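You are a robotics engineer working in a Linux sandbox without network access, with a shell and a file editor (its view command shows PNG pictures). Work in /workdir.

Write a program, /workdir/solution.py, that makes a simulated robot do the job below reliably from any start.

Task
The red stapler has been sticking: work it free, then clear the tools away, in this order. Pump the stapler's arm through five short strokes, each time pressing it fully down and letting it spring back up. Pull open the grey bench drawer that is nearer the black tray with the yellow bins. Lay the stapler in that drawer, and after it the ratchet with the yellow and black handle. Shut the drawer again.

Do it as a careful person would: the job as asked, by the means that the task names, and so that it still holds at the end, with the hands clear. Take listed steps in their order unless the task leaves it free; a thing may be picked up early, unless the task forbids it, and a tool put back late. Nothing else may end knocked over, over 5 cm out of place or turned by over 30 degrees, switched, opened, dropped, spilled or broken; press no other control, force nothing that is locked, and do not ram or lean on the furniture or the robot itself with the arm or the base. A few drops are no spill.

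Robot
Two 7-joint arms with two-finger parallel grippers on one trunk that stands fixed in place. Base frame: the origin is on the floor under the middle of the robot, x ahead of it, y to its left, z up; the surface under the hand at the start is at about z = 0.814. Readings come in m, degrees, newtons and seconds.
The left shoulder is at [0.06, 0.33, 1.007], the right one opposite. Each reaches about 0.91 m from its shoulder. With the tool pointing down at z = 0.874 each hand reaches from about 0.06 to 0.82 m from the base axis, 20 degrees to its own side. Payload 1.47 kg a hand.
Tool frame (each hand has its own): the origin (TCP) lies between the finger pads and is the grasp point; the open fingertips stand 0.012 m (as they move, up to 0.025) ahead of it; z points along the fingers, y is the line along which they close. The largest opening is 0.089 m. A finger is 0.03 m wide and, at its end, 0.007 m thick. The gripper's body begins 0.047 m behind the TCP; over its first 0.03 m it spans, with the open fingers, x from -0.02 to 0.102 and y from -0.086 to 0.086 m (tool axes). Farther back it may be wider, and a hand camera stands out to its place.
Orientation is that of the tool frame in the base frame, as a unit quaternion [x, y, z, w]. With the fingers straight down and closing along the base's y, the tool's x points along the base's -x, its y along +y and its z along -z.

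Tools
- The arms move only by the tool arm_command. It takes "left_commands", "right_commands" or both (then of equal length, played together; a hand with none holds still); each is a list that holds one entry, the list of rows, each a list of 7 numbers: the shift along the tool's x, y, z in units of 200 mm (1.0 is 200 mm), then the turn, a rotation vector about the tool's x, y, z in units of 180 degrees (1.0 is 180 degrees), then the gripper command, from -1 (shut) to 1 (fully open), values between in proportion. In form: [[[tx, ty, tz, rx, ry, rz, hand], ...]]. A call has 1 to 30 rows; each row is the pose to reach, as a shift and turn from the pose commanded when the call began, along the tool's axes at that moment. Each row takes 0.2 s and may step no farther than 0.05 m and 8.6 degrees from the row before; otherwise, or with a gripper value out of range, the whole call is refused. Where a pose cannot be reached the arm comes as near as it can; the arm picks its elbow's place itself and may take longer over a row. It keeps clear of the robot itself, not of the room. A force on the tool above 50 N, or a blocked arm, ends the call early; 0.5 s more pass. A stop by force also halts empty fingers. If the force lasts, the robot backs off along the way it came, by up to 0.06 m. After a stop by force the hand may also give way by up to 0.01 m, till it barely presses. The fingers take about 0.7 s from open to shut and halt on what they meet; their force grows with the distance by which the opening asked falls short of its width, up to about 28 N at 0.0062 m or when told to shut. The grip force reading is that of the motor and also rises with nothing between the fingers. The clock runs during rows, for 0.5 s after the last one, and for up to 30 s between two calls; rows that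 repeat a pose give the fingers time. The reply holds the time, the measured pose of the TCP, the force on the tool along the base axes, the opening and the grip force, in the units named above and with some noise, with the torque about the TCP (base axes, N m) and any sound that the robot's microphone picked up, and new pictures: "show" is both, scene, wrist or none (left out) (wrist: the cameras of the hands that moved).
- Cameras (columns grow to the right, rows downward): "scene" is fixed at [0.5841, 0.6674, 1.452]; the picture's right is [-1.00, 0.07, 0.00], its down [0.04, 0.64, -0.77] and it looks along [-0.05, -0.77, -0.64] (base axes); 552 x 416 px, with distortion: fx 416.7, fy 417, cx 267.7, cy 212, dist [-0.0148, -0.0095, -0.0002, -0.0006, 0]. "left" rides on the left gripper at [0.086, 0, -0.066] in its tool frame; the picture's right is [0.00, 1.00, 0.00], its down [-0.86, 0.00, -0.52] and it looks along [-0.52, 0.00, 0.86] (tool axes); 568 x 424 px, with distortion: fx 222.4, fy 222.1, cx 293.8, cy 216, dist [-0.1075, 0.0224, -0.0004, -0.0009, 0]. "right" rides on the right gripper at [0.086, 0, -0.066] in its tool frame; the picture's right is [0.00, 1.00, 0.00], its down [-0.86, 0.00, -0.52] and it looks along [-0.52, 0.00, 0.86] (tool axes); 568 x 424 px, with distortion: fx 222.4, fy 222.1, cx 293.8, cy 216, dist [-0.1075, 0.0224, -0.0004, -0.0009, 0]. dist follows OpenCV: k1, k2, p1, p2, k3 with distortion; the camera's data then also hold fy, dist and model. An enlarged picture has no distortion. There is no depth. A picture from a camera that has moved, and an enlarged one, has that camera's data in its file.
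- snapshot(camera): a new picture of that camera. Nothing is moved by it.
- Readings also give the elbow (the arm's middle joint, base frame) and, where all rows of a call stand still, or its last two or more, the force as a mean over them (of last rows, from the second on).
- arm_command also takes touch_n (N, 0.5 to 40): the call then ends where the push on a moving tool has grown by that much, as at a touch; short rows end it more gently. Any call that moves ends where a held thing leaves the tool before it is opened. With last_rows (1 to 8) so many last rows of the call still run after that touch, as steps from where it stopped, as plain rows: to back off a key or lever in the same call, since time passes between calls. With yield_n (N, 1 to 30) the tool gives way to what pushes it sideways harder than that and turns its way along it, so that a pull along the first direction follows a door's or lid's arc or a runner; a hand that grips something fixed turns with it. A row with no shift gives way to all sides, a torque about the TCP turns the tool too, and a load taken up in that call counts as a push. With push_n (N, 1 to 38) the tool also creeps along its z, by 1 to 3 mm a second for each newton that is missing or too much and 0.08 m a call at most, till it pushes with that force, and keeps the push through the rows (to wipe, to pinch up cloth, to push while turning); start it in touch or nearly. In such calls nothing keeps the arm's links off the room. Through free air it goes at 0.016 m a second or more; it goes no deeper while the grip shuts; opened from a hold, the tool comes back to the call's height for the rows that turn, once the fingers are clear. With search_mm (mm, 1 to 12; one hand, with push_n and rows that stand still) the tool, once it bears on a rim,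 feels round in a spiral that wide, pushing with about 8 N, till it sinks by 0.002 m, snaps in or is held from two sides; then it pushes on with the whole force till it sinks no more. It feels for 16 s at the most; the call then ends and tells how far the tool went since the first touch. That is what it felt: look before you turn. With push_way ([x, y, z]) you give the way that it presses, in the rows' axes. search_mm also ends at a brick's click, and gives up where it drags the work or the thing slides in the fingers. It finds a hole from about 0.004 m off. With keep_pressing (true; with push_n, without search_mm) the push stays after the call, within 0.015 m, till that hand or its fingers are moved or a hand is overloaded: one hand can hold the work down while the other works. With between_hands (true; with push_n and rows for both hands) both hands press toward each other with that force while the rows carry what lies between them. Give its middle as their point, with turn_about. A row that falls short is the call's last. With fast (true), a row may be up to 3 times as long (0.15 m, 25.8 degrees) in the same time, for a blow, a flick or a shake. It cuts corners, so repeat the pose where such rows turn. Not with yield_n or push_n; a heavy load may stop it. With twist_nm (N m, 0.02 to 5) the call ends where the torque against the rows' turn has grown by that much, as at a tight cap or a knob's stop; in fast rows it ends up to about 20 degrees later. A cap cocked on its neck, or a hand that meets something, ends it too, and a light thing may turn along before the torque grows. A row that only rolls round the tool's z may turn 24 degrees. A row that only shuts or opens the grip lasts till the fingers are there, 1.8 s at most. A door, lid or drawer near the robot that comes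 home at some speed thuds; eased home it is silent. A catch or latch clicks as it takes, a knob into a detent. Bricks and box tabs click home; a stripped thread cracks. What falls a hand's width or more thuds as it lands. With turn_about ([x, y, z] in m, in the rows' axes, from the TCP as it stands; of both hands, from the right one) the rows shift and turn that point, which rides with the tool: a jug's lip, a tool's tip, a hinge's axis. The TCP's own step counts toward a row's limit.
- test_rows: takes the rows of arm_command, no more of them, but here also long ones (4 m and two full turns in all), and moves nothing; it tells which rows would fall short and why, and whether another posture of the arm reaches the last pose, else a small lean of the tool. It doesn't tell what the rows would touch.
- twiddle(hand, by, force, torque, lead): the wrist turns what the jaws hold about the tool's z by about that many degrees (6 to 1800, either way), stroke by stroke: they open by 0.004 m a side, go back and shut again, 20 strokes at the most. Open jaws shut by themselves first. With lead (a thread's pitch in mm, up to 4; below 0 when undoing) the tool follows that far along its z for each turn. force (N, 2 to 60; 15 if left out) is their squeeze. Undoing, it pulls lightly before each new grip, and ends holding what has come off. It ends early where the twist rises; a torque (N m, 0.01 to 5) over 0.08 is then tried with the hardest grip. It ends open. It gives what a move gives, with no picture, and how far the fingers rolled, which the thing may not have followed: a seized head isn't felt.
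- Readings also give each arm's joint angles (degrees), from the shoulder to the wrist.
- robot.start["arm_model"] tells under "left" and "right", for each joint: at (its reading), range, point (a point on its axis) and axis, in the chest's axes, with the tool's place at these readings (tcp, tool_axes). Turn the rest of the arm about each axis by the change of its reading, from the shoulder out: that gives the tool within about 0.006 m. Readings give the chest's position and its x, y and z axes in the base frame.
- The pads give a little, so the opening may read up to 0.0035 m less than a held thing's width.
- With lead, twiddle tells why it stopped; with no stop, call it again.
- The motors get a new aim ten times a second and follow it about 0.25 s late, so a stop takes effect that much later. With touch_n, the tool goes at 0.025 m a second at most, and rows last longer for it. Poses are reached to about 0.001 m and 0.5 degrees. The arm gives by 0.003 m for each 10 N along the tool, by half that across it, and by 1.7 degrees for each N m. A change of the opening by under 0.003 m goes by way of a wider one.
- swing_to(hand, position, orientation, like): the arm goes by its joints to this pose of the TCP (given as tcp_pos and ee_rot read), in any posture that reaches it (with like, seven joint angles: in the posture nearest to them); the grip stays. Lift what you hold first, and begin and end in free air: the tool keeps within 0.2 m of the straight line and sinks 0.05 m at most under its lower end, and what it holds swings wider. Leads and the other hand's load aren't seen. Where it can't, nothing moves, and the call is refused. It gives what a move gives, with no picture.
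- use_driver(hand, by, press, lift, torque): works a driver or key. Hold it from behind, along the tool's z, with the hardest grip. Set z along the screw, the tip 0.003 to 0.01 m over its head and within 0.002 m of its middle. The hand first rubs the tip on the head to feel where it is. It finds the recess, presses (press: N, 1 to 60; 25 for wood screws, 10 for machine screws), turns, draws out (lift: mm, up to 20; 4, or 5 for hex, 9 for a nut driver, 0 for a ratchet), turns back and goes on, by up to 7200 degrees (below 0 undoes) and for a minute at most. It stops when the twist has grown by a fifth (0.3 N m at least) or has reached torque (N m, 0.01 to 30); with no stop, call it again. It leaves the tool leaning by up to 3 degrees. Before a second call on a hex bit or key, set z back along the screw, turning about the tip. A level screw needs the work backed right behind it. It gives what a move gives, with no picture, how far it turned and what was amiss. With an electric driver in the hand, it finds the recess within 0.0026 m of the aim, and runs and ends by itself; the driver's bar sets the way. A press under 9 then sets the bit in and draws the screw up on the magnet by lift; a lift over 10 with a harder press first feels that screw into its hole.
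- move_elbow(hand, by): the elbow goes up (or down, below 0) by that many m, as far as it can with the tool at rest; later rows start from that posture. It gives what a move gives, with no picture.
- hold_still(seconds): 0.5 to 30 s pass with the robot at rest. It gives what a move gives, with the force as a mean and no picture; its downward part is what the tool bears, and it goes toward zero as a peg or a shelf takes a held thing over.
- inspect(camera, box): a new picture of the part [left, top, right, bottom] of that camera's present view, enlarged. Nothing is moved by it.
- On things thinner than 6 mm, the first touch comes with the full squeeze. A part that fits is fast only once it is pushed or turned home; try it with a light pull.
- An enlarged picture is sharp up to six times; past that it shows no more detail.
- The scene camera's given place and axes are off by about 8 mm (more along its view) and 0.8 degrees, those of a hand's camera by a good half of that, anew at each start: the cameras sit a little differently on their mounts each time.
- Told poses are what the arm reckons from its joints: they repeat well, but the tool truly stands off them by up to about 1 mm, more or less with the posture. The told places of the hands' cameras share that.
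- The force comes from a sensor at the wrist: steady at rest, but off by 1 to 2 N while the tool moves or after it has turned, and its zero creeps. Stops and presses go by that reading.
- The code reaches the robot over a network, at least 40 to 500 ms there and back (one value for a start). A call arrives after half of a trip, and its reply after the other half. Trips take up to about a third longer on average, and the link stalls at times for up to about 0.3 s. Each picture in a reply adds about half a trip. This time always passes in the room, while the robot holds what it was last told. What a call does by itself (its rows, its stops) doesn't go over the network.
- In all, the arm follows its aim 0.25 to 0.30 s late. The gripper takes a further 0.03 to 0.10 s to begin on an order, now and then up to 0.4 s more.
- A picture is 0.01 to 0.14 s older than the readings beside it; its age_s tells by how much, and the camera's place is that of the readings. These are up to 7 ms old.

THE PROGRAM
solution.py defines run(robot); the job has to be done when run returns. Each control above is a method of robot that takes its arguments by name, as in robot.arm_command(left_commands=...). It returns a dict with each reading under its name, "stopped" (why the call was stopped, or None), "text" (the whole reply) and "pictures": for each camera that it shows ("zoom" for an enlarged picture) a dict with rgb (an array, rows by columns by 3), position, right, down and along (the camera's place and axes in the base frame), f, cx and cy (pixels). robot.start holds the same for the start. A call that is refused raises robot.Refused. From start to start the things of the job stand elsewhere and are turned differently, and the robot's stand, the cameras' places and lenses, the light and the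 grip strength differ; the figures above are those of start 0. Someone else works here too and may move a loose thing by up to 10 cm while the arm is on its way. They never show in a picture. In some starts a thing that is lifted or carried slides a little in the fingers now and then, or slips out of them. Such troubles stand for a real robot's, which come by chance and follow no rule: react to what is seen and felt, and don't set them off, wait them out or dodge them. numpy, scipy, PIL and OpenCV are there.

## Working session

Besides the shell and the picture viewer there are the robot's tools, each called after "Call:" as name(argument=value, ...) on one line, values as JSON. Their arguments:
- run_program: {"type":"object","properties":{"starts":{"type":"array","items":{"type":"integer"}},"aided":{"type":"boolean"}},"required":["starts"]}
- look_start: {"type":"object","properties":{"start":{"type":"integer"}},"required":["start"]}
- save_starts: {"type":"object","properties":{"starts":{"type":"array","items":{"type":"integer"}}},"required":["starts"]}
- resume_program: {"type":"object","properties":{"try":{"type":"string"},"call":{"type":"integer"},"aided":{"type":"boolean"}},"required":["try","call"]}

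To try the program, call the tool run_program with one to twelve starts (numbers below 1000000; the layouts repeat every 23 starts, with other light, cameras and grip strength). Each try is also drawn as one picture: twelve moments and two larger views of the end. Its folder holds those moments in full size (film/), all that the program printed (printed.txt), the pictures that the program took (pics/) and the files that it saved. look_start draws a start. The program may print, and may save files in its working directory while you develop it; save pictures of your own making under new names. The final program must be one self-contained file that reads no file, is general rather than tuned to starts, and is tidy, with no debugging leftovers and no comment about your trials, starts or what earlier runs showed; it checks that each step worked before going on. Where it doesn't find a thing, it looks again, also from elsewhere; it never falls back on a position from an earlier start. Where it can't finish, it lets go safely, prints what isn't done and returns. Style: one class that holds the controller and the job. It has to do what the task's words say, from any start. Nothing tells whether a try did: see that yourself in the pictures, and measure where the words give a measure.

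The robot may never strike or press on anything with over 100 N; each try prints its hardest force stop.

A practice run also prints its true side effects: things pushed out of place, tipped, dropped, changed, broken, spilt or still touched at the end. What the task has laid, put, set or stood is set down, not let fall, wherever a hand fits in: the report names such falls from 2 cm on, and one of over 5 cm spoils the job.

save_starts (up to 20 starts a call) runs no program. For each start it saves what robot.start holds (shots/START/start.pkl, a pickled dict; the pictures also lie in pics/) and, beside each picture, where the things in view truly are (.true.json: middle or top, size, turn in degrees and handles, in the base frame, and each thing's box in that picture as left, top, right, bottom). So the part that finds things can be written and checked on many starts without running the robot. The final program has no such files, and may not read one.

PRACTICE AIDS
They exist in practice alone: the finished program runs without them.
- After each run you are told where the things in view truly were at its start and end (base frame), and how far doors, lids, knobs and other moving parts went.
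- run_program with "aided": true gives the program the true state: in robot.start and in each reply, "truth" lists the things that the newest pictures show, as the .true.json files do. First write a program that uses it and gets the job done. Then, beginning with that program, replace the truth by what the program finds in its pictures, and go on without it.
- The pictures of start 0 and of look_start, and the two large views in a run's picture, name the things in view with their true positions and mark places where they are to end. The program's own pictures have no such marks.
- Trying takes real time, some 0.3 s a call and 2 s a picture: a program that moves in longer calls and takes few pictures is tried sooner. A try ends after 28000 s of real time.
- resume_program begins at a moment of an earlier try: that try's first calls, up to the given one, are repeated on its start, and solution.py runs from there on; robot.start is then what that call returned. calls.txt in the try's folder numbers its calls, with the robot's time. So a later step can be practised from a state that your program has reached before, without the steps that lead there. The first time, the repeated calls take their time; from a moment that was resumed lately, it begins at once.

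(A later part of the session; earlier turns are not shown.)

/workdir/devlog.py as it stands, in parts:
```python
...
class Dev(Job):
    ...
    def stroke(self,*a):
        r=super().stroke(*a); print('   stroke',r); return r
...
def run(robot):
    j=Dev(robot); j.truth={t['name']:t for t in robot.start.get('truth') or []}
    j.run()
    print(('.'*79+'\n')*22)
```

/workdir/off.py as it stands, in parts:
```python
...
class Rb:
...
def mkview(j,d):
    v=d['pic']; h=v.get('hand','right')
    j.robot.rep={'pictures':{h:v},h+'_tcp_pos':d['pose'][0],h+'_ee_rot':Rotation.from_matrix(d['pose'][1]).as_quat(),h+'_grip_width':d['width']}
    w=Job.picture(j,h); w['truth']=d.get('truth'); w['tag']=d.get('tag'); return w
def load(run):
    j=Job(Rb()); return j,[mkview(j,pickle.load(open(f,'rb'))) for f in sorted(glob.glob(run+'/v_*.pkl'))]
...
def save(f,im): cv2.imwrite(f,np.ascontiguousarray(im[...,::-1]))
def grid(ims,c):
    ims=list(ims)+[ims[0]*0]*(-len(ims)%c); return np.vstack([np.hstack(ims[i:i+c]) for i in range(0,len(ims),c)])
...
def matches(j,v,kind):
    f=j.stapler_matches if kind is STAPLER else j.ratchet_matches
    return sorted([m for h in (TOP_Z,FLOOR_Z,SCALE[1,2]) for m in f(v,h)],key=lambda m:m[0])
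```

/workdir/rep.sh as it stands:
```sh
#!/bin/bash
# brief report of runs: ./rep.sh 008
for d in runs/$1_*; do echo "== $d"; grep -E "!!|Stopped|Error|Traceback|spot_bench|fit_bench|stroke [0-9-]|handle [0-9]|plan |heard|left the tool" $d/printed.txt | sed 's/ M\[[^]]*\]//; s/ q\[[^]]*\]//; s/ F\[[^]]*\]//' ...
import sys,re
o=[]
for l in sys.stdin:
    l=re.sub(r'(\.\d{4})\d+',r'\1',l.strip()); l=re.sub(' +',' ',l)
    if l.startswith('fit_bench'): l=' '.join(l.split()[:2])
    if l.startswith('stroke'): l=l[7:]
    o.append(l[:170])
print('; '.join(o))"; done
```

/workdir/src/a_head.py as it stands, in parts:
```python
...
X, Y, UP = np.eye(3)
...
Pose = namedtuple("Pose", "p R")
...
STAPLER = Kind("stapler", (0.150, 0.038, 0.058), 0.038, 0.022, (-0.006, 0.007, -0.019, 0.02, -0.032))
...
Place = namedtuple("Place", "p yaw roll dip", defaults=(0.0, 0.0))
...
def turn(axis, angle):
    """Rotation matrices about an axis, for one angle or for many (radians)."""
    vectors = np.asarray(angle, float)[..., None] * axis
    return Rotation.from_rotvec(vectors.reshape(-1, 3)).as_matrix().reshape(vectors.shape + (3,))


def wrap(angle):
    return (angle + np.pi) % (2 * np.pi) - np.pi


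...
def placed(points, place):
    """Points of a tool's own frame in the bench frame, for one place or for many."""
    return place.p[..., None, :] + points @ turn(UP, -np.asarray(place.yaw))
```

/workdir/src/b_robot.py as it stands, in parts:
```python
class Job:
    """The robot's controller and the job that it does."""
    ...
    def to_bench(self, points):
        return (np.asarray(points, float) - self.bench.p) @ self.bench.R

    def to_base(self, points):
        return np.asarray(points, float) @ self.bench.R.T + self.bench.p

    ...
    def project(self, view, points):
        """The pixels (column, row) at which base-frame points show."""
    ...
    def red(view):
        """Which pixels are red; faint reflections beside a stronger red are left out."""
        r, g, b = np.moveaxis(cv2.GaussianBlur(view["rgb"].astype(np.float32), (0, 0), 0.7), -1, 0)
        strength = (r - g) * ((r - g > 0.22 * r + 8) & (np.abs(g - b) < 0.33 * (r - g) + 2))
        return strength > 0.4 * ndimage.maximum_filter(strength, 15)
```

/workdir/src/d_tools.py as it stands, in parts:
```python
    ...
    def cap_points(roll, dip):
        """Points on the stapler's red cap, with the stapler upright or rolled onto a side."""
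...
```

```bash
cd /workdir && ./rep.sh 008; sed 's/ M\[[^]]*\]//' runs/008_start4/printed.txt | grep -v ratchet | cut -c1-170 | sed -n 5,32p
python3 - <<'E'
d=open('/workdir/devlog.py').read()
d=d.replace("    j.run()\n    print(('.'*79+'\\n')*22)\n","    out=sys.stdout; sys.stdout=open('log.txt','w',buffering=1)\n    try: j.run()\n    finally: sys.stdout=out\n")
open('/workdir/devlog.py','w').write(d)
E
sed -i 's#\$d/printed.txt#$d/printed.txt $d/log.txt -hs#' rep.sh
cat > vw.py <<'E'
import sys,pickle,numpy as np,cv2
# vw.py cols scale run:no,no ...
ims=[]
for a in sys.argv[3:]:
    r,ns=a.split(':')
    for n in ns.split(','):
        im=pickle.load(open(f'/workdir/runs/{r}/v_{int(n):02d}.pkl','rb'))['pic']['rgb'].copy(); cv2.putText(im,f'{r} {n}',(5,18),0,0.6,(0,255,0),2); ims.append(cv2.resize(im,None,fx=float(sys.argv[2]),fy=float(sys.argv[2]),interpolation=cv2.INTER_AREA))
c=int(sys.argv[1]); ims+=[ims[0]*0]*(-len(ims)%c)
cv2.imwrite('/workdir/pics/a.png',np.vstack([np.hstack(ims[i:i+c]) for i in range(0,len(ims),c)])[...,::-1])
E
grep -h "see" runs/008_start10/printed.txt | tail -4 | cut -c1-120
```

```text
== runs/008_start10
spot_bench 2.10; fit_bench 103; fit_bench 380; 0.0154; 0.0147; 0.0151; 0.0148; 0.0145; handle 11 0.0030 None was 0.0 true 0.0; handle 12 0.2291 0.0030 was 0.2206 true 0.221; plan [-0.0015 -0. 0.0298] [-0.5 0. -0.866] [-0.866 0. 0.5 ] 0.066 [0.04 0.022 0.649] 60.0 h 0.921 3.1s; plan [ 0.0348 -0. 0.0285] [ 0.1736 0. -0.9848] [-0.9848 0. -0.1736] 0.044 [-0.1 0.078 0.649] 195.0 h 0.966 0.2s; !! TROUBLE the ratchet is no longer where it was; plan [ 0.0348 -0. 0.0285] [ 0.1736 0. -0.9848] [-0.9848 0. -0.1736] 0.044 [-0.1 0.078 0.649] 195.0 h 0.966 0.2s; !! TROUBLE the ratchet is no longer where it was; plan [ 0.0348 -0. 0.0285] [ 0.1736 0. -0.9848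] [-0.9848 0. -0.1736] 0.044 [-0.1 0.078 0.649] 195.0 h 0.966 0.2s; !! TROUBLE the ratchet is no longer where it was; plan [ 0.0348 -0. 0.0285] [ 0.1736 0. -0.9848] [-0.9848 0. -0.1736] 0.044 [-0.1 0.078 0.649] 195.0 h 0.966 0.2s; !! TROUBLE the ratchet is no longer where it was; plan [ 0.0348 -0. 0.0285] [ 0.1736 0. -0.9848] [-0.9848 0. -0.1736] 0.044 [-0.1 0.078 0.649] 195.0 h 0.966 0.2s; !! TROUBLE the ratchet is no longer where it was; plan [ 0.0348 -0. 0.0285] [ 0.1736 0. -0.9848] [-0.9848 0. -0.1736] 0.044 [-0.1 0.078 0.649] 195.0 h 0.966 0.2s; !! TROUBLE the ratchet is no longer where it was; plan [ 0.0348 -0. 0.0285] [ 0.1736 0. -0.9848] [-0.9848 0. -0.1736] 0.044 [-0.1 0.078 0.649] 195.0 h 0.966 0.2s; !! TROUBLE the ratchet is no longer where it was; plan [ 0.0348 -0. 0.0285] [ 0.1736 0. -0.9848] [-0.9848 0. -0.1736] 0.044 [-0.1 0.078 0.649] 195.0 h 0.966 0.2s; !! TROUBLE the ratchet is no longer where it was; Stopped, since the ratchet is no longer where it was. Not done: lay the ratchet in the drawer; shut the drawer.
== runs/008_start13
spot_bench 0.80; spot_bench 1.75; fit_bench 132; fit_bench 411; 0.0174; 0.0168; 0.0181; 0.0178; 0.0176; handle 12 -0.0044 None was 0.0 true 0.0; handle 13 0.2211 -0.0044 was 0.2266 true 0.2269; plan [-0.006 -0.0007 0.0285] [ 0. 0.1045 -0.9945] [-1. 0. 0.] 0.066 [-0.1 0.092 0.649] 15.0 h 0.921 2.0s; !! TROUBLE the hand can't take the ratchet from where it lies to the drawer; plan [0.0425 0.0016 0.0311] [-0.342 -0.0982 -0.9345] [-0.9397 0.0358 0.3401] 0.044 [-0.02 -0.013 0.649] 30.0 h 0.921 1.6s; 89 t201.9 r stow/carry n30 [-0.1757 -0.2122 0.95 ] w0.0 heard: thud STOP stopped in row 26 (right hand): the held thing left the tool; the commanded pose is now the measu; !! TROUBLE the ratchet did not get to the drawer; plan [ 0.0392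 -0. 0.0285] [-0.1736 0. -0.9848] [-0.9848 0. 0.1736] 0.044 [0.1 0.008 0.649] 165.0 h 0.921 0.4s; handle 26 0.2216 -0.0044 was 0.2256 true 0.2269; handle 27 -0.0054 -0.0044 was 0.0 true 0.0
== runs/008_start20
spot_bench 2.15; fit_bench 107; fit_bench 394; !! TROUBLE the stapler is no longer where it was; !! TROUBLE the stapler is no longer where it was; !! TROUBLE the stapler is no longer where it was; !! TROUBLE the stapler is no longer where it was; !! TROUBLE the stapler is no longer where it was; !! TROUBLE the stapler is no longer where it was; Stopped, since the stapler is no longer where it was. Not done: pump the stapler; open the drawer; lay the stapler in the drawer; lay the ratchet in the drawer; shut the 
== runs/008_start21
spot_bench 2.45; fit_bench 123; fit_bench 331; !! TROUBLE the stapler is no longer where it was; !! TROUBLE the stapler is no longer where it was; !! TROUBLE the stapler is no longer where it was; !! TROUBLE the stapler is no longer where it was; !! TROUBLE the stapler is no longer where it was; !! TROUBLE the stapler is no longer where it was; Stopped, since the stapler is no longer where it was. Not done: pump the stapler; open the drawer; lay the stapler in the drawer; lay the ratchet in the drawer; shut the 
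== runs/008_start3
spot_bench 2.53; fit_bench 143; fit_bench 371; 0.0144; 0.0153; 0.0154; 0.0142; 0.0138; handle 11 0.0125 None was 0.0 true 0.0; handle 12 0.3528 0.0125 was 0.3453 true 0.3451; plan [-0.006 -0. 0.026] [ 0. 0. -1.] [-1. 0. 0.] 0.066 [-0.1 0.036 0.649] 210.0 h 0.861 7.4s; plan [0.037 0.003 0.0302] [ 0. -0.2079 -0.9781] [-1. 0. -0.] 0.044 [-0.1 0.204 0.649] 195.0 h 0.921 1.1s; 77 t181.1 r stow/carry n30 [-0.3072 -0.3214 0.9511] w0.0 heard: thud STOP stopped in row 13 (right hand): the held thing left the tool; the commanded pose is now the meas; !! TROUBLE the ratchet did not get to the drawer; plan [0.037 0.0012 0.0278] [ 0. -0.1045 -0.9945] [-1. 0. -0.] 0.044 [-0.1 0.204 0.649] 195.0 h 0.861 1.2s; handle 24 0.3543 0.0125 was 0.3403 true 0.3451; 104 t256.1 l shut_drawer/slide_drawer n30 [-0. 0.0034 0.7017] w0.0115 heard: thud STOP stopped in row 22 (left hand): touch; handle 25 0.0120 0.0125 was 0.0 true -0.0
== runs/008_start4
spot_bench 2.67; fit_bench 135; fit_bench 401; !! TROUBLE the stapler is no longer where it was; !! TROUBLE the stapler's arm is out of reach; !! TROUBLE the stapler's arm is out of reach; !! TROUBLE the stapler's arm is out of reach; !! TROUBLE the stapler's arm is out of reach; !! TROUBLE the stapler's arm is out of reach; Stopped, since the stapler's arm is out of reach. Not done: pump the stapler; open the drawer; lay the stapler in the drawer; lay the ratchet in the drawer; shut the draw
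4 t12.5 r look_at/travel n12 [-0.3363 -0.2342  1.1493] F[0.3, 0.1, 0.2] w0.0888 q[10, 29, 2, 52, -20, 88, 88] 
6 t16.7 r look_at/travel n13 [-0.4119 -0.1224  0.9782] F[0.0, 0.2, 0.3] w0.0888 q[2, -4, 6, 125, 0, 42, 0] 
8 t20.9 r look_at/travel n14 [-0.2792 -0.0867  1.0904] F[-0.2, -0.2, 0.2] w0.0888 q[4, 17, 10, 80, 17, 73, -91] 
   fit_bench 401 [0.769  0.1235 0.    ] 134.84 [-0.0004  0.0042  0.0042  0.0013  0.0002 -0.001 ]
   see 0 stapler [-0.2504 -0.4613  0.826 ] 131 roll 0.0 dip 0.00 trust 0.57 err [-0.4  0.1  0. ] 0.5
   see 1 stapler [-0.2504 -0.4615  0.826 ] 131 roll 0.0 dip 0.00 trust 0.60 err [-0.3 -0.2  0. ] 0.4
   see 2 stapler None true (array([-0.2501, -0.4614,  0.826 ]), np.float64(2.271729477603466), 0)
   see 3 stapler None true (array([-0.2501, -0.4614,  0.826 ]), np.float64(2.271729477603466), 0)
10 t27.0 r look_at/travel n18 [-0.3586 -0.3998  0.9488] F[0.2, -0.2, 0.4] w0.0888 q[-7, 34, -3, 88, 56, 27, -29] 
   see 4 stapler [-0.249  -0.4607  0.826 ] 130 roll 0.0 dip 0.00 trust 0.60 err [1.1 0.7 0. ] 0.3
12 t29.6 r pump/set_fingers n2 [-0.3586 -0.3995  0.9486] F[0.0, 0.1, 0.3] w0.0 q[-7, 34, -3, 88, 56, 27, -29] 
13 t32.6 r line_up/travel n11 [-0.2811 -0.424   0.9173] F[-0.1, 0.2, 0.5] w0.0 q[13, 60, -34, 51, 37, 46, 76] 
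   see 5 stapler [-0.2086 -0.5059  0.826 ] 130 roll 0.0 dip 0.00 trust 0.60 err [1.  1.3 0. ] -0.9
!! TROUBLE the stapler is no longer where it was
15 t36.3 r look_at/travel n11 [-0.3175 -0.4441  0.9487] F[0.0, -0.2, -0.2] w0.0 q[-6, 47, -6, 68, 49, 32, -19] 
16 t38.1 r look_at/set_fingers n2 [-0.3173 -0.444   0.9483] F[-0.1, 0.1, 0.1] w0.0888 q[-6, 47, -6, 68, 49, 32, -19] 
   see 6 stapler [-0.1887 -0.5299  0.826 ] 131 roll 0.0 dip 0.00 trust 0.60 err [ 1.1 -0.2  0. ] -0.5
!! TROUBLE the stapler's arm is out of reach
18 t40.3 r look_at/travel n3 [-0.2977 -0.4677  0.9481] F[0.4, -0.1, 0.1] w0.0888 q[-6, 56, -7, 53, 45, 38, -13] 
   see 7 stapler [-0.1892 -0.5294  0.826 ] 131 roll 0.0 dip 0.00 trust 0.60 err [0.6 0.4 0. ] -0.5
!! TROUBLE the stapler's arm is out of reach
20 t42.5 r look_at/travel n3 [-0.2978 -0.4677  0.9485] F[0.0, 0.2, 0.0] w0.0888 q[-6, 56, -7, 53, 45, 37, -13] 
   see 8 stapler [-0.189  -0.5294  0.826 ] 131 roll 0.0 dip 0.00 trust 0.60 err [0.7 0.4 0. ] -0.6
!! TROUBLE the stapler's arm is out of reach
22 t44.7 r look_at/travel n3 [-0.2978 -0.4677  0.9485] F[0.1, -0.4, 0.1] w0.0888 q[-6, 56, -7, 53, 45, 37, -13] 
   see 9 stapler [-0.1891 -0.5293  0.826 ] 131 roll 0.0 dip 0.00 trust 0.60 err [0.7 0.5 0. ] -0.6
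!! TROUBLE the stapler's arm is out of reach
24 t46.9 r look_at/travel n3 [-0.299  -0.4676  0.9475] F[0.3, 0.2, 0.3] w0.0888 q[-6, 56, -7, 54, 46, 37, -13] 
   see 30 ratchet [-0.443  -0.1886  0.826 ] -125 roll 0.0 dip 0.00 trust 0.60 err [-1.4 -0.1  0. ] -1.0
   see 31 ratchet None true (array([-0.4416, -0.1885,  0.826 ]), np.float64(-2.1649136603782657), 0)
   see 32 ratchet [-0.4429 -0.1887  0.826 ] -125 roll 0.0 dip 0.00 trust 0.60 err [-1.3 -0.2  0. ] -0.9
   see 33 ratchet None true (array([-0.4416, -0.1885,  0.826 ]), np.float64(-2.1649136603782657), 0)
```

```bash
cd /workdir && for s in 13 3; do sed 's/ M\[[^]]*\]//' runs/008_start$s/printed.txt | sed -n '/^   plan/,$p' | grep -E -A1 "pick_up/set_fingers.*w0.0[0-3]|carry|set_down/shift" | grep -v '^--' | cut -c1-165; echo; done; python3 vw.py 3 0.8 008_start20:5 008_start21:5 008_start10:33,5 008_start13:6,22
```

```text
65 t135.8 r pick_up/set_fingers n2 [-0.0682 -0.4163  0.8554] F[-1.6, -1.3, 2.3] w0.0368 q[-11, 53, 2, 55, 4, 74, 147] 
      in hand [-5. -1. 12.] tilt 5 z [0.826, 0.861] arm -0.0 gf 21.1
66 t142.5 r stow/carry n30 [-0.0973  0.055   0.9501] F[0.2, -0.2, -2.3] w0.0368 q[10, -14, 20, 133, 12, 64, 148] 
      in hand [-5.  1. 12.] tilt 5 z [0.92, 0.955] arm -0.0 gf 20.6
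67 t143.6 r stow/carry n2 [-0.105   0.0898  0.9498] F[0.2, 0.1, -2.4] w0.0368 q[12, -17, 22, 136, 13, 64, 147] 
      in hand [-5.  0. 13.] tilt 5 z [0.919, 0.955] arm -0.0 gf 20.9
68 t148.7 r stow/carry n22 [-0.1049  0.0887  0.7119] F[0.2, -0.1, -2.1] w0.0348 q[16, 19, 19, 147, -2, 18, 156] 
      in hand [-5. -0. 16.] tilt 7 z [0.678, 0.714] arm -0.0 gf 20.5
69 t151.7 r set_down/shift n16 [-0.1051  0.089   0.6829] F[0.0, 0.1, -2.0] w0.0348 q[19, 25, 15, 146, -5, 13, 158] STOP stopped in row 12 (right hand): touch
      in hand [-5. -1. 16.] tilt 7 z [0.649, 0.685] arm -0.0 gf 21.1
70 t153.0 r set_down/shift n7 [-0.1049  0.0892  0.6829] F[-0.2, -0.2, -2.2] w0.0348 q[19, 25, 15, 146, -5, 13, 158] STOP stopped in row 3 (right hand): touch
      in hand [-6. -0. 16.] tilt 7 z [0.649, 0.685] arm -0.0 gf 20.9
72 t158.6 r stow/carry n18 [-0.1071  0.0894  0.9489] F[0.1, -0.1, 0.0] w0.0472 q[13, -18, 21, 137, 13, 63, 147] 
      in hand [ -8. -27. 283.] tilt 0 z [0.649, 0.681] arm -0.0 gf 0.0
88 t196.1 r pick_up/set_fingers n2 [-0.2419 -0.5773  0.857 ] F[-0.4, -0.1, 0.4] w0.0152 q[-12, 56, -20, 58, -1, 56, 73] 
      in hand [36. -1. 29.] tilt 0 z [0.826, 0.859] arm -0.0 gf 20.5
89 t201.9 r stow/carry n30 [-0.1757 -0.2122  0.95  ] F[0.3, 0.8, 0.9] w0.0 q[24, -3, -18, 125, -26, 59, 118] heard: thud STOP stopped in row 26 (right hand): the hel
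      in hand [ 60. -47. 143.] tilt 0 z [0.826, 0.858] arm -0.0 gf 17.0
103 t223.6 r pick_up/set_fingers n2 [-0.1914 -0.2979  0.8546] F[-1.7, 0.3, 0.2] w0.0156 q[-5, 16, -3, 117, -12, 48, 99] 
      in hand [38. -0. 19.] tilt 0 z [0.826, 0.859] arm -0.0 gf 20.8
104 t230.3 r stow/carry n30 [0.0001 0.0202 0.9472] F[0.1, 0.3, -2.5] w0.0156 q[25, -2, 8, 126, -2, 47, 13] 
      in hand [38.  0. 19.] tilt 0 z [0.918, 0.952] arm -0.0 gf 20.7
105 t231.4 r stow/carry n2 [0.0351 0.0262 0.9504] F[-0.1, 0.2, -2.2] w0.0156 q[26, 3, 8, 119, -2, 48, 5] 
      in hand [38.  0. 19.] tilt 0 z [0.922, 0.955] arm -0.0 gf 20.6
106 t236.9 r stow/carry n24 [0.0621 0.0166 0.7131] F[-0.1, 0.4, -2.4] w0.0156 q[28, 35, 4, 119, -10, 16, 10] 
      in hand [38.  1. 19.] tilt 0 z [0.684, 0.718] arm -0.0 gf 21.1
107 t240.4 r set_down/shift n16 [0.0621 0.0162 0.6776] F[0.0, 0.1, -2.3] w0.0156 q[29, 40, 3, 118, -10, 12, 11] STOP stopped in row 14 (right hand): touch
      in hand [39.  1. 20.] tilt 0 z [0.649, 0.682] arm -0.0 gf 20.8
109 t246.2 r stow/carry n19 [0.0354 0.027  0.9494] F[0.1, 0.1, 0.0] w0.0272 q[26, 3, 8, 119, -2, 48, 6] 
      in hand [ 19.   2. 292.] tilt 0 z [0.649, 0.681] arm -0.0 gf 0.0

60 t135.6 r pick_up/set_fingers n2 [-0.3571 -0.2107  0.8523] F[1.0, -0.4, 0.2] w0.0381 q[-1, 26, 3, 102, -1, 53, -71] 
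      in hand [-4. -1. 10.] tilt 0 z [0.826, 0.858] arm -0.0 gf 21.6
61 t141.5 r stow/carry n22 [-0.0949  0.0393  0.8885] F[0.5, -0.1, -0.3] w0.0355 q[29, 52, 9, 52, -7, 76, -39] 
      in hand [-24.   0.  46.] tilt 0 z [0.826, 0.858] arm -0.0 gf 21.5
62 t146.5 r stow/carry n17 [-0.0955  0.038   0.7115] F[0.0, -2.5, 3.5] w0.0355 q[29, 65, 8, 58, -9, 57, -38] 
      in hand [-24.  -0.  47.] tilt 0 z [0.649, 0.681] arm -0.0 gf 22.2
63 t147.7 r set_down/shift n16 [-0.0955  0.0381  0.7115] F[0.4, -0.3, 0.7] w0.0355 q[29, 65, 8, 58, -9, 57, -38] STOP stopped in row 2 (right hand): touch
      in hand [-24.  -0.  47.] tilt 0 z [0.649, 0.681] arm -0.0 gf 22.6
64 t149.1 r set_down/shift n16 [-0.0953  0.0381  0.7114] F[0.5, 0.2, -0.1] w0.0355 q[29, 66, 8, 58, -9, 57, -38] STOP stopped in row 3 (right hand): touch
      in hand [-24.  -0.  47.] tilt 0 z [0.649, 0.681] arm 0.1 gf 22.2
66 t154.3 r stow/carry n14 [-0.0952  0.0384  0.8879] F[-0.3, -0.1, 0.2] w0.0472 q[28, 52, 10, 52, -8, 76, -39] 
      in hand [-26.   0. 223.] tilt 0 z [0.649, 0.681] arm -0.0 gf 0.0
76 t177.8 r pick_up/set_fingers n2 [-0.3489 -0.4378  0.857 ] F[0.9, 0.1, 0.0] w0.0163 q[1, 60, -25, 51, 26, 62, 73] 
      in hand [36. -1. 16.] tilt 0 z [0.826, 0.858] arm -0.0 gf 21.8
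77 t181.1 r stow/carry n30 [-0.3072 -0.3214  0.9511] F[0.0, 1.5, 0.8] w0.0 q[13, 37, -25, 74, 22, 61, 58] heard: thud STOP stopped in row 13 (right hand): the held t
      in hand [119.  24. 107.] tilt 0 z [0.826, 0.858] arm -0.0 gf 18.0
87 t202.5 r pick_up/set_fingers n2 [-0.339  -0.3995  0.854 ] F[1.1, 0.6, 0.8] w0.016 q[7, 61, -34, 51, 33, 70, 70] 
      in hand [36. -0. 12.] tilt 1 z [0.826, 0.859] arm -0.0 gf 22.2
88 t209.3 r stow/carry n30 [-0.156   0.0399  0.8896] F[0.1, -0.6, -2.3] w0.016 q[56, 35, -31, 88, 22, 57, 71] 
      in hand [36.  0. 12.] tilt 1 z [0.861, 0.895] arm -0.0 gf 22.2
89 t213.5 r stow/carry n17 [-0.1341  0.1929  0.8896] F[0.0, 0.0, -2.4] w0.016 q[49, 38, -7, 75, 11, 68, -20] 
      in hand [36. -1. 12.] tilt 1 z [0.861, 0.895] arm -0.0 gf 21.6
90 t217.6 r stow/carry n17 [-0.1358  0.1948  0.7115] F[0.0, -0.2, -2.2] w0.0157 q[49, 53, -6, 80, 14, 48, -24] 
      in hand [37. -0. 12.] tilt 3 z [0.682, 0.718] arm -0.0 gf 21.8
91 t221.2 r set_down/shift n16 [-0.1363  0.1941  0.6772] F[0.0, 0.5, -2.2] w0.0157 q[48, 57, -5, 79, 14, 46, -25] STOP stopped in row 14 (right hand): touch
      in hand [36. -0. 12.] tilt 3 z [0.648, 0.683] arm -0.0 gf 21.7
93 t226.2 r stow/carry n14 [-0.1352  0.1932  0.8884] F[-0.2, 0.2, -0.2] w0.028 q[48, 39, -6, 75, 10, 69, -20] 
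      in hand [ 36.  20. 222.] tilt 0 z [0.649, 0.681] arm -0.0 gf 0.1
```

View /workdir/pics/a.png

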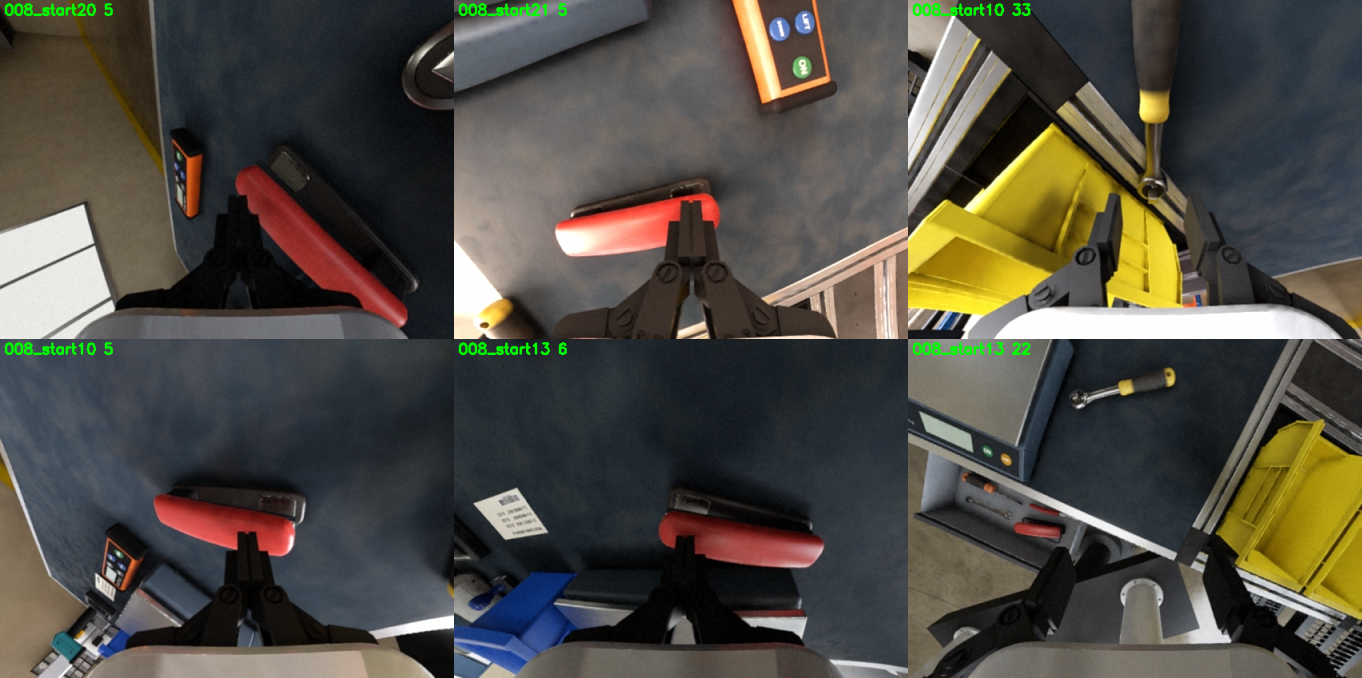

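```bash
cd /workdir && cat >> off.py <<'E'
def loadv(run,n):
    d=pickle.load(open(f'/workdir/runs/{run}/v_{n:02d}.pkl','rb')); j=Job(Rb())
    j.bench=d['bench'] and Pose(*d['bench']); j.mount=d['mount']; j.drawer=d['drawer']; return j,mkview(j,d)
def tplace(j,T,kind):
    t=T[kind.name]; c=j.to_bench(np.r_[t['centre'][:2],t['foot_top_z'][0]])
    a=turn(UP,np.radians(t['yaw']+180*(kind is STAPLER)))[:,0]@j.bench.R
    return Place(c,np.arctan2(a[1],a[0]))
E
cat > t12.py <<'E'
from off import *
ims=[]
for a in sys.argv[1:]:
    r,ns=a.split(':')
    for n in ns.split(','):
        j,v=loadv(r,int(n)); t=tplace(j,v['truth'],STAPLER)
        print(r,n,[('%.2f'%m,(1000*(p.p-t.p)).round()[:2].tolist(),round(np.degrees(wrap(p.yaw-t.yaw))),round(p.roll,1),round(p.dip,1)) for m,p in matches(j,v,STAPLER)[:3]])
        im=v['rgb'].copy(); im[~v['free']]=im[~v['free']]//2+np.uint8([0,0,90]); m=j.red(v); im[m^ndimage.binary_erosion(m)]=(0,255,0)
        for p in j.project(v,j.to_base(placed(j.cap_points(0,0),t))): cv2.circle(im,tuple(p.round().astype(int).tolist()),1,(0,255,255))
        ims.append(im)
save('pics/a.png',grid(ims,3))
E
python3 t12.py 008_start20:5 008_start21:5 008_start3:15; grep -c "stroke/stroke.*thud" runs/008*/printed.txt
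```

```text
008_start20 5 [('inf', [-1.0, -6.0], -159, 0.0, 0.0), ('inf', [4.0, -0.0], -169, 0.0, np.float64(0.2)), ('inf', [-5.0, 2.0], -162, 1.6, 0.0)]
008_start21 5 [('2.72', [-17.0, -0.0], -16, -1.6, 0.0), ('2.80', [-16.0, 1.0], 179, 1.6, 0.0), ('inf', [-2.0, -1.0], 173, 0.0, 0.0)]
008_start3 15 [('0.15', [-0.0, -1.0], 0, 0.0, 0.0), ('0.47', [-1.0, -1.0], -168, 0.0, 0.0), ('1.28', [5.0, -4.0], -176, 0.0, np.float64(0.2))]
runs/008_start10/printed.txt:5
runs/008_start13/printed.txt:5
runs/008_start20/printed.txt:0
runs/008_start21/printed.txt:0
runs/008_start3/printed.txt:5
runs/008_start4/printed.txt:0
```

View /workdir/pics/a.png

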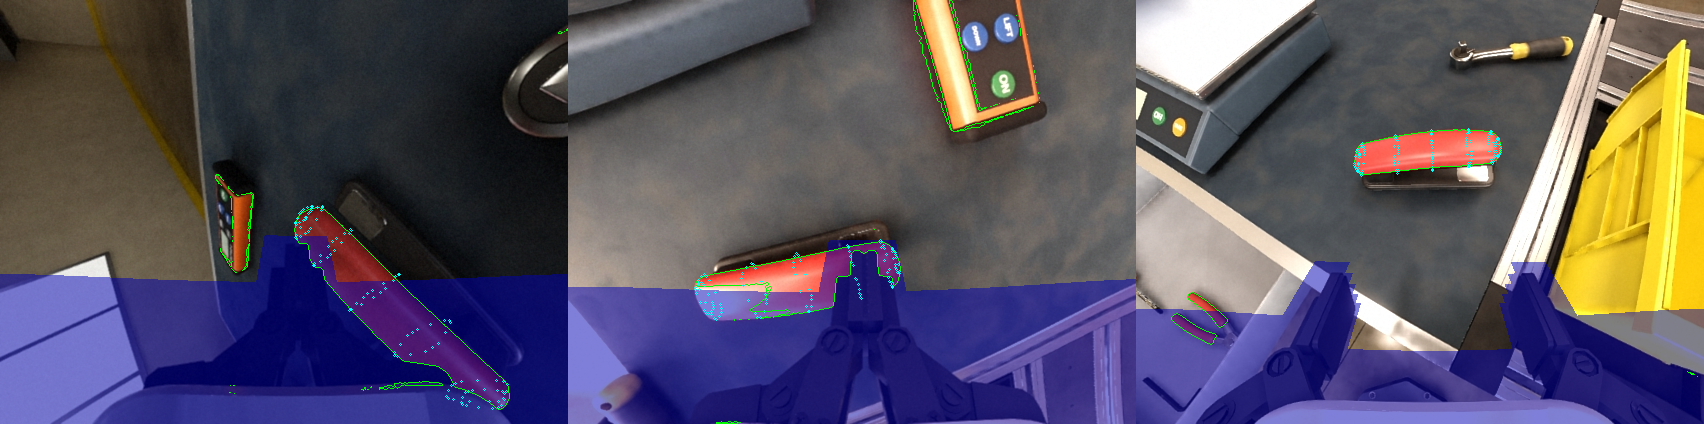

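```bash
cd /workdir && wc -l src/* && cat mk.sh rep.sh
```

```text
  116 src/a_head.py
  314 src/b_robot.py
   98 src/c_bench.py
  176 src/d_tools.py
   49 src/e_pump.py
   83 src/f_drawer.py
  203 src/g_stow.py
   38 src/h_job.py
    3 src/z_run.py
 1080 total
#!/bin/bash
cd /workdir
if [ "$1" = dev ]; then cat src/[a-y]_*.py devlog.py > solution.py; else cat src/[a-z]_*.py > solution.py; fi
python3 -m py_compile solution.py && wc -l solution.py
#!/bin/bash
# brief report of runs: ./rep.sh 008
for d in runs/$1_*; do echo "== $d"; grep -E "!!|Stopped|Error|Traceback|spot_bench|fit_bench|stroke [0-9-]|handle [0-9]|plan |heard|left the tool" $d/printed.txt $d/log.txt -hs | sed 's/ M\[[^]]*\]//; s/ q\[[^]]*\]//; s/ F\[[^]]*\]//' | grep -v stroke/stroke | python3 -c "
import sys,re
o=[]
for l in sys.stdin:
    l=re.sub(r'(\.\d{4})\d+',r'\1',l.strip()); l=re.sub(' +',' ',l)
    if l.startswith('fit_bench'): l=' '.join(l.split()[:2])
    if l.startswith('stroke'): l=l[7:]
    o.append(l[:170])
print('; '.join(o))"; done
```

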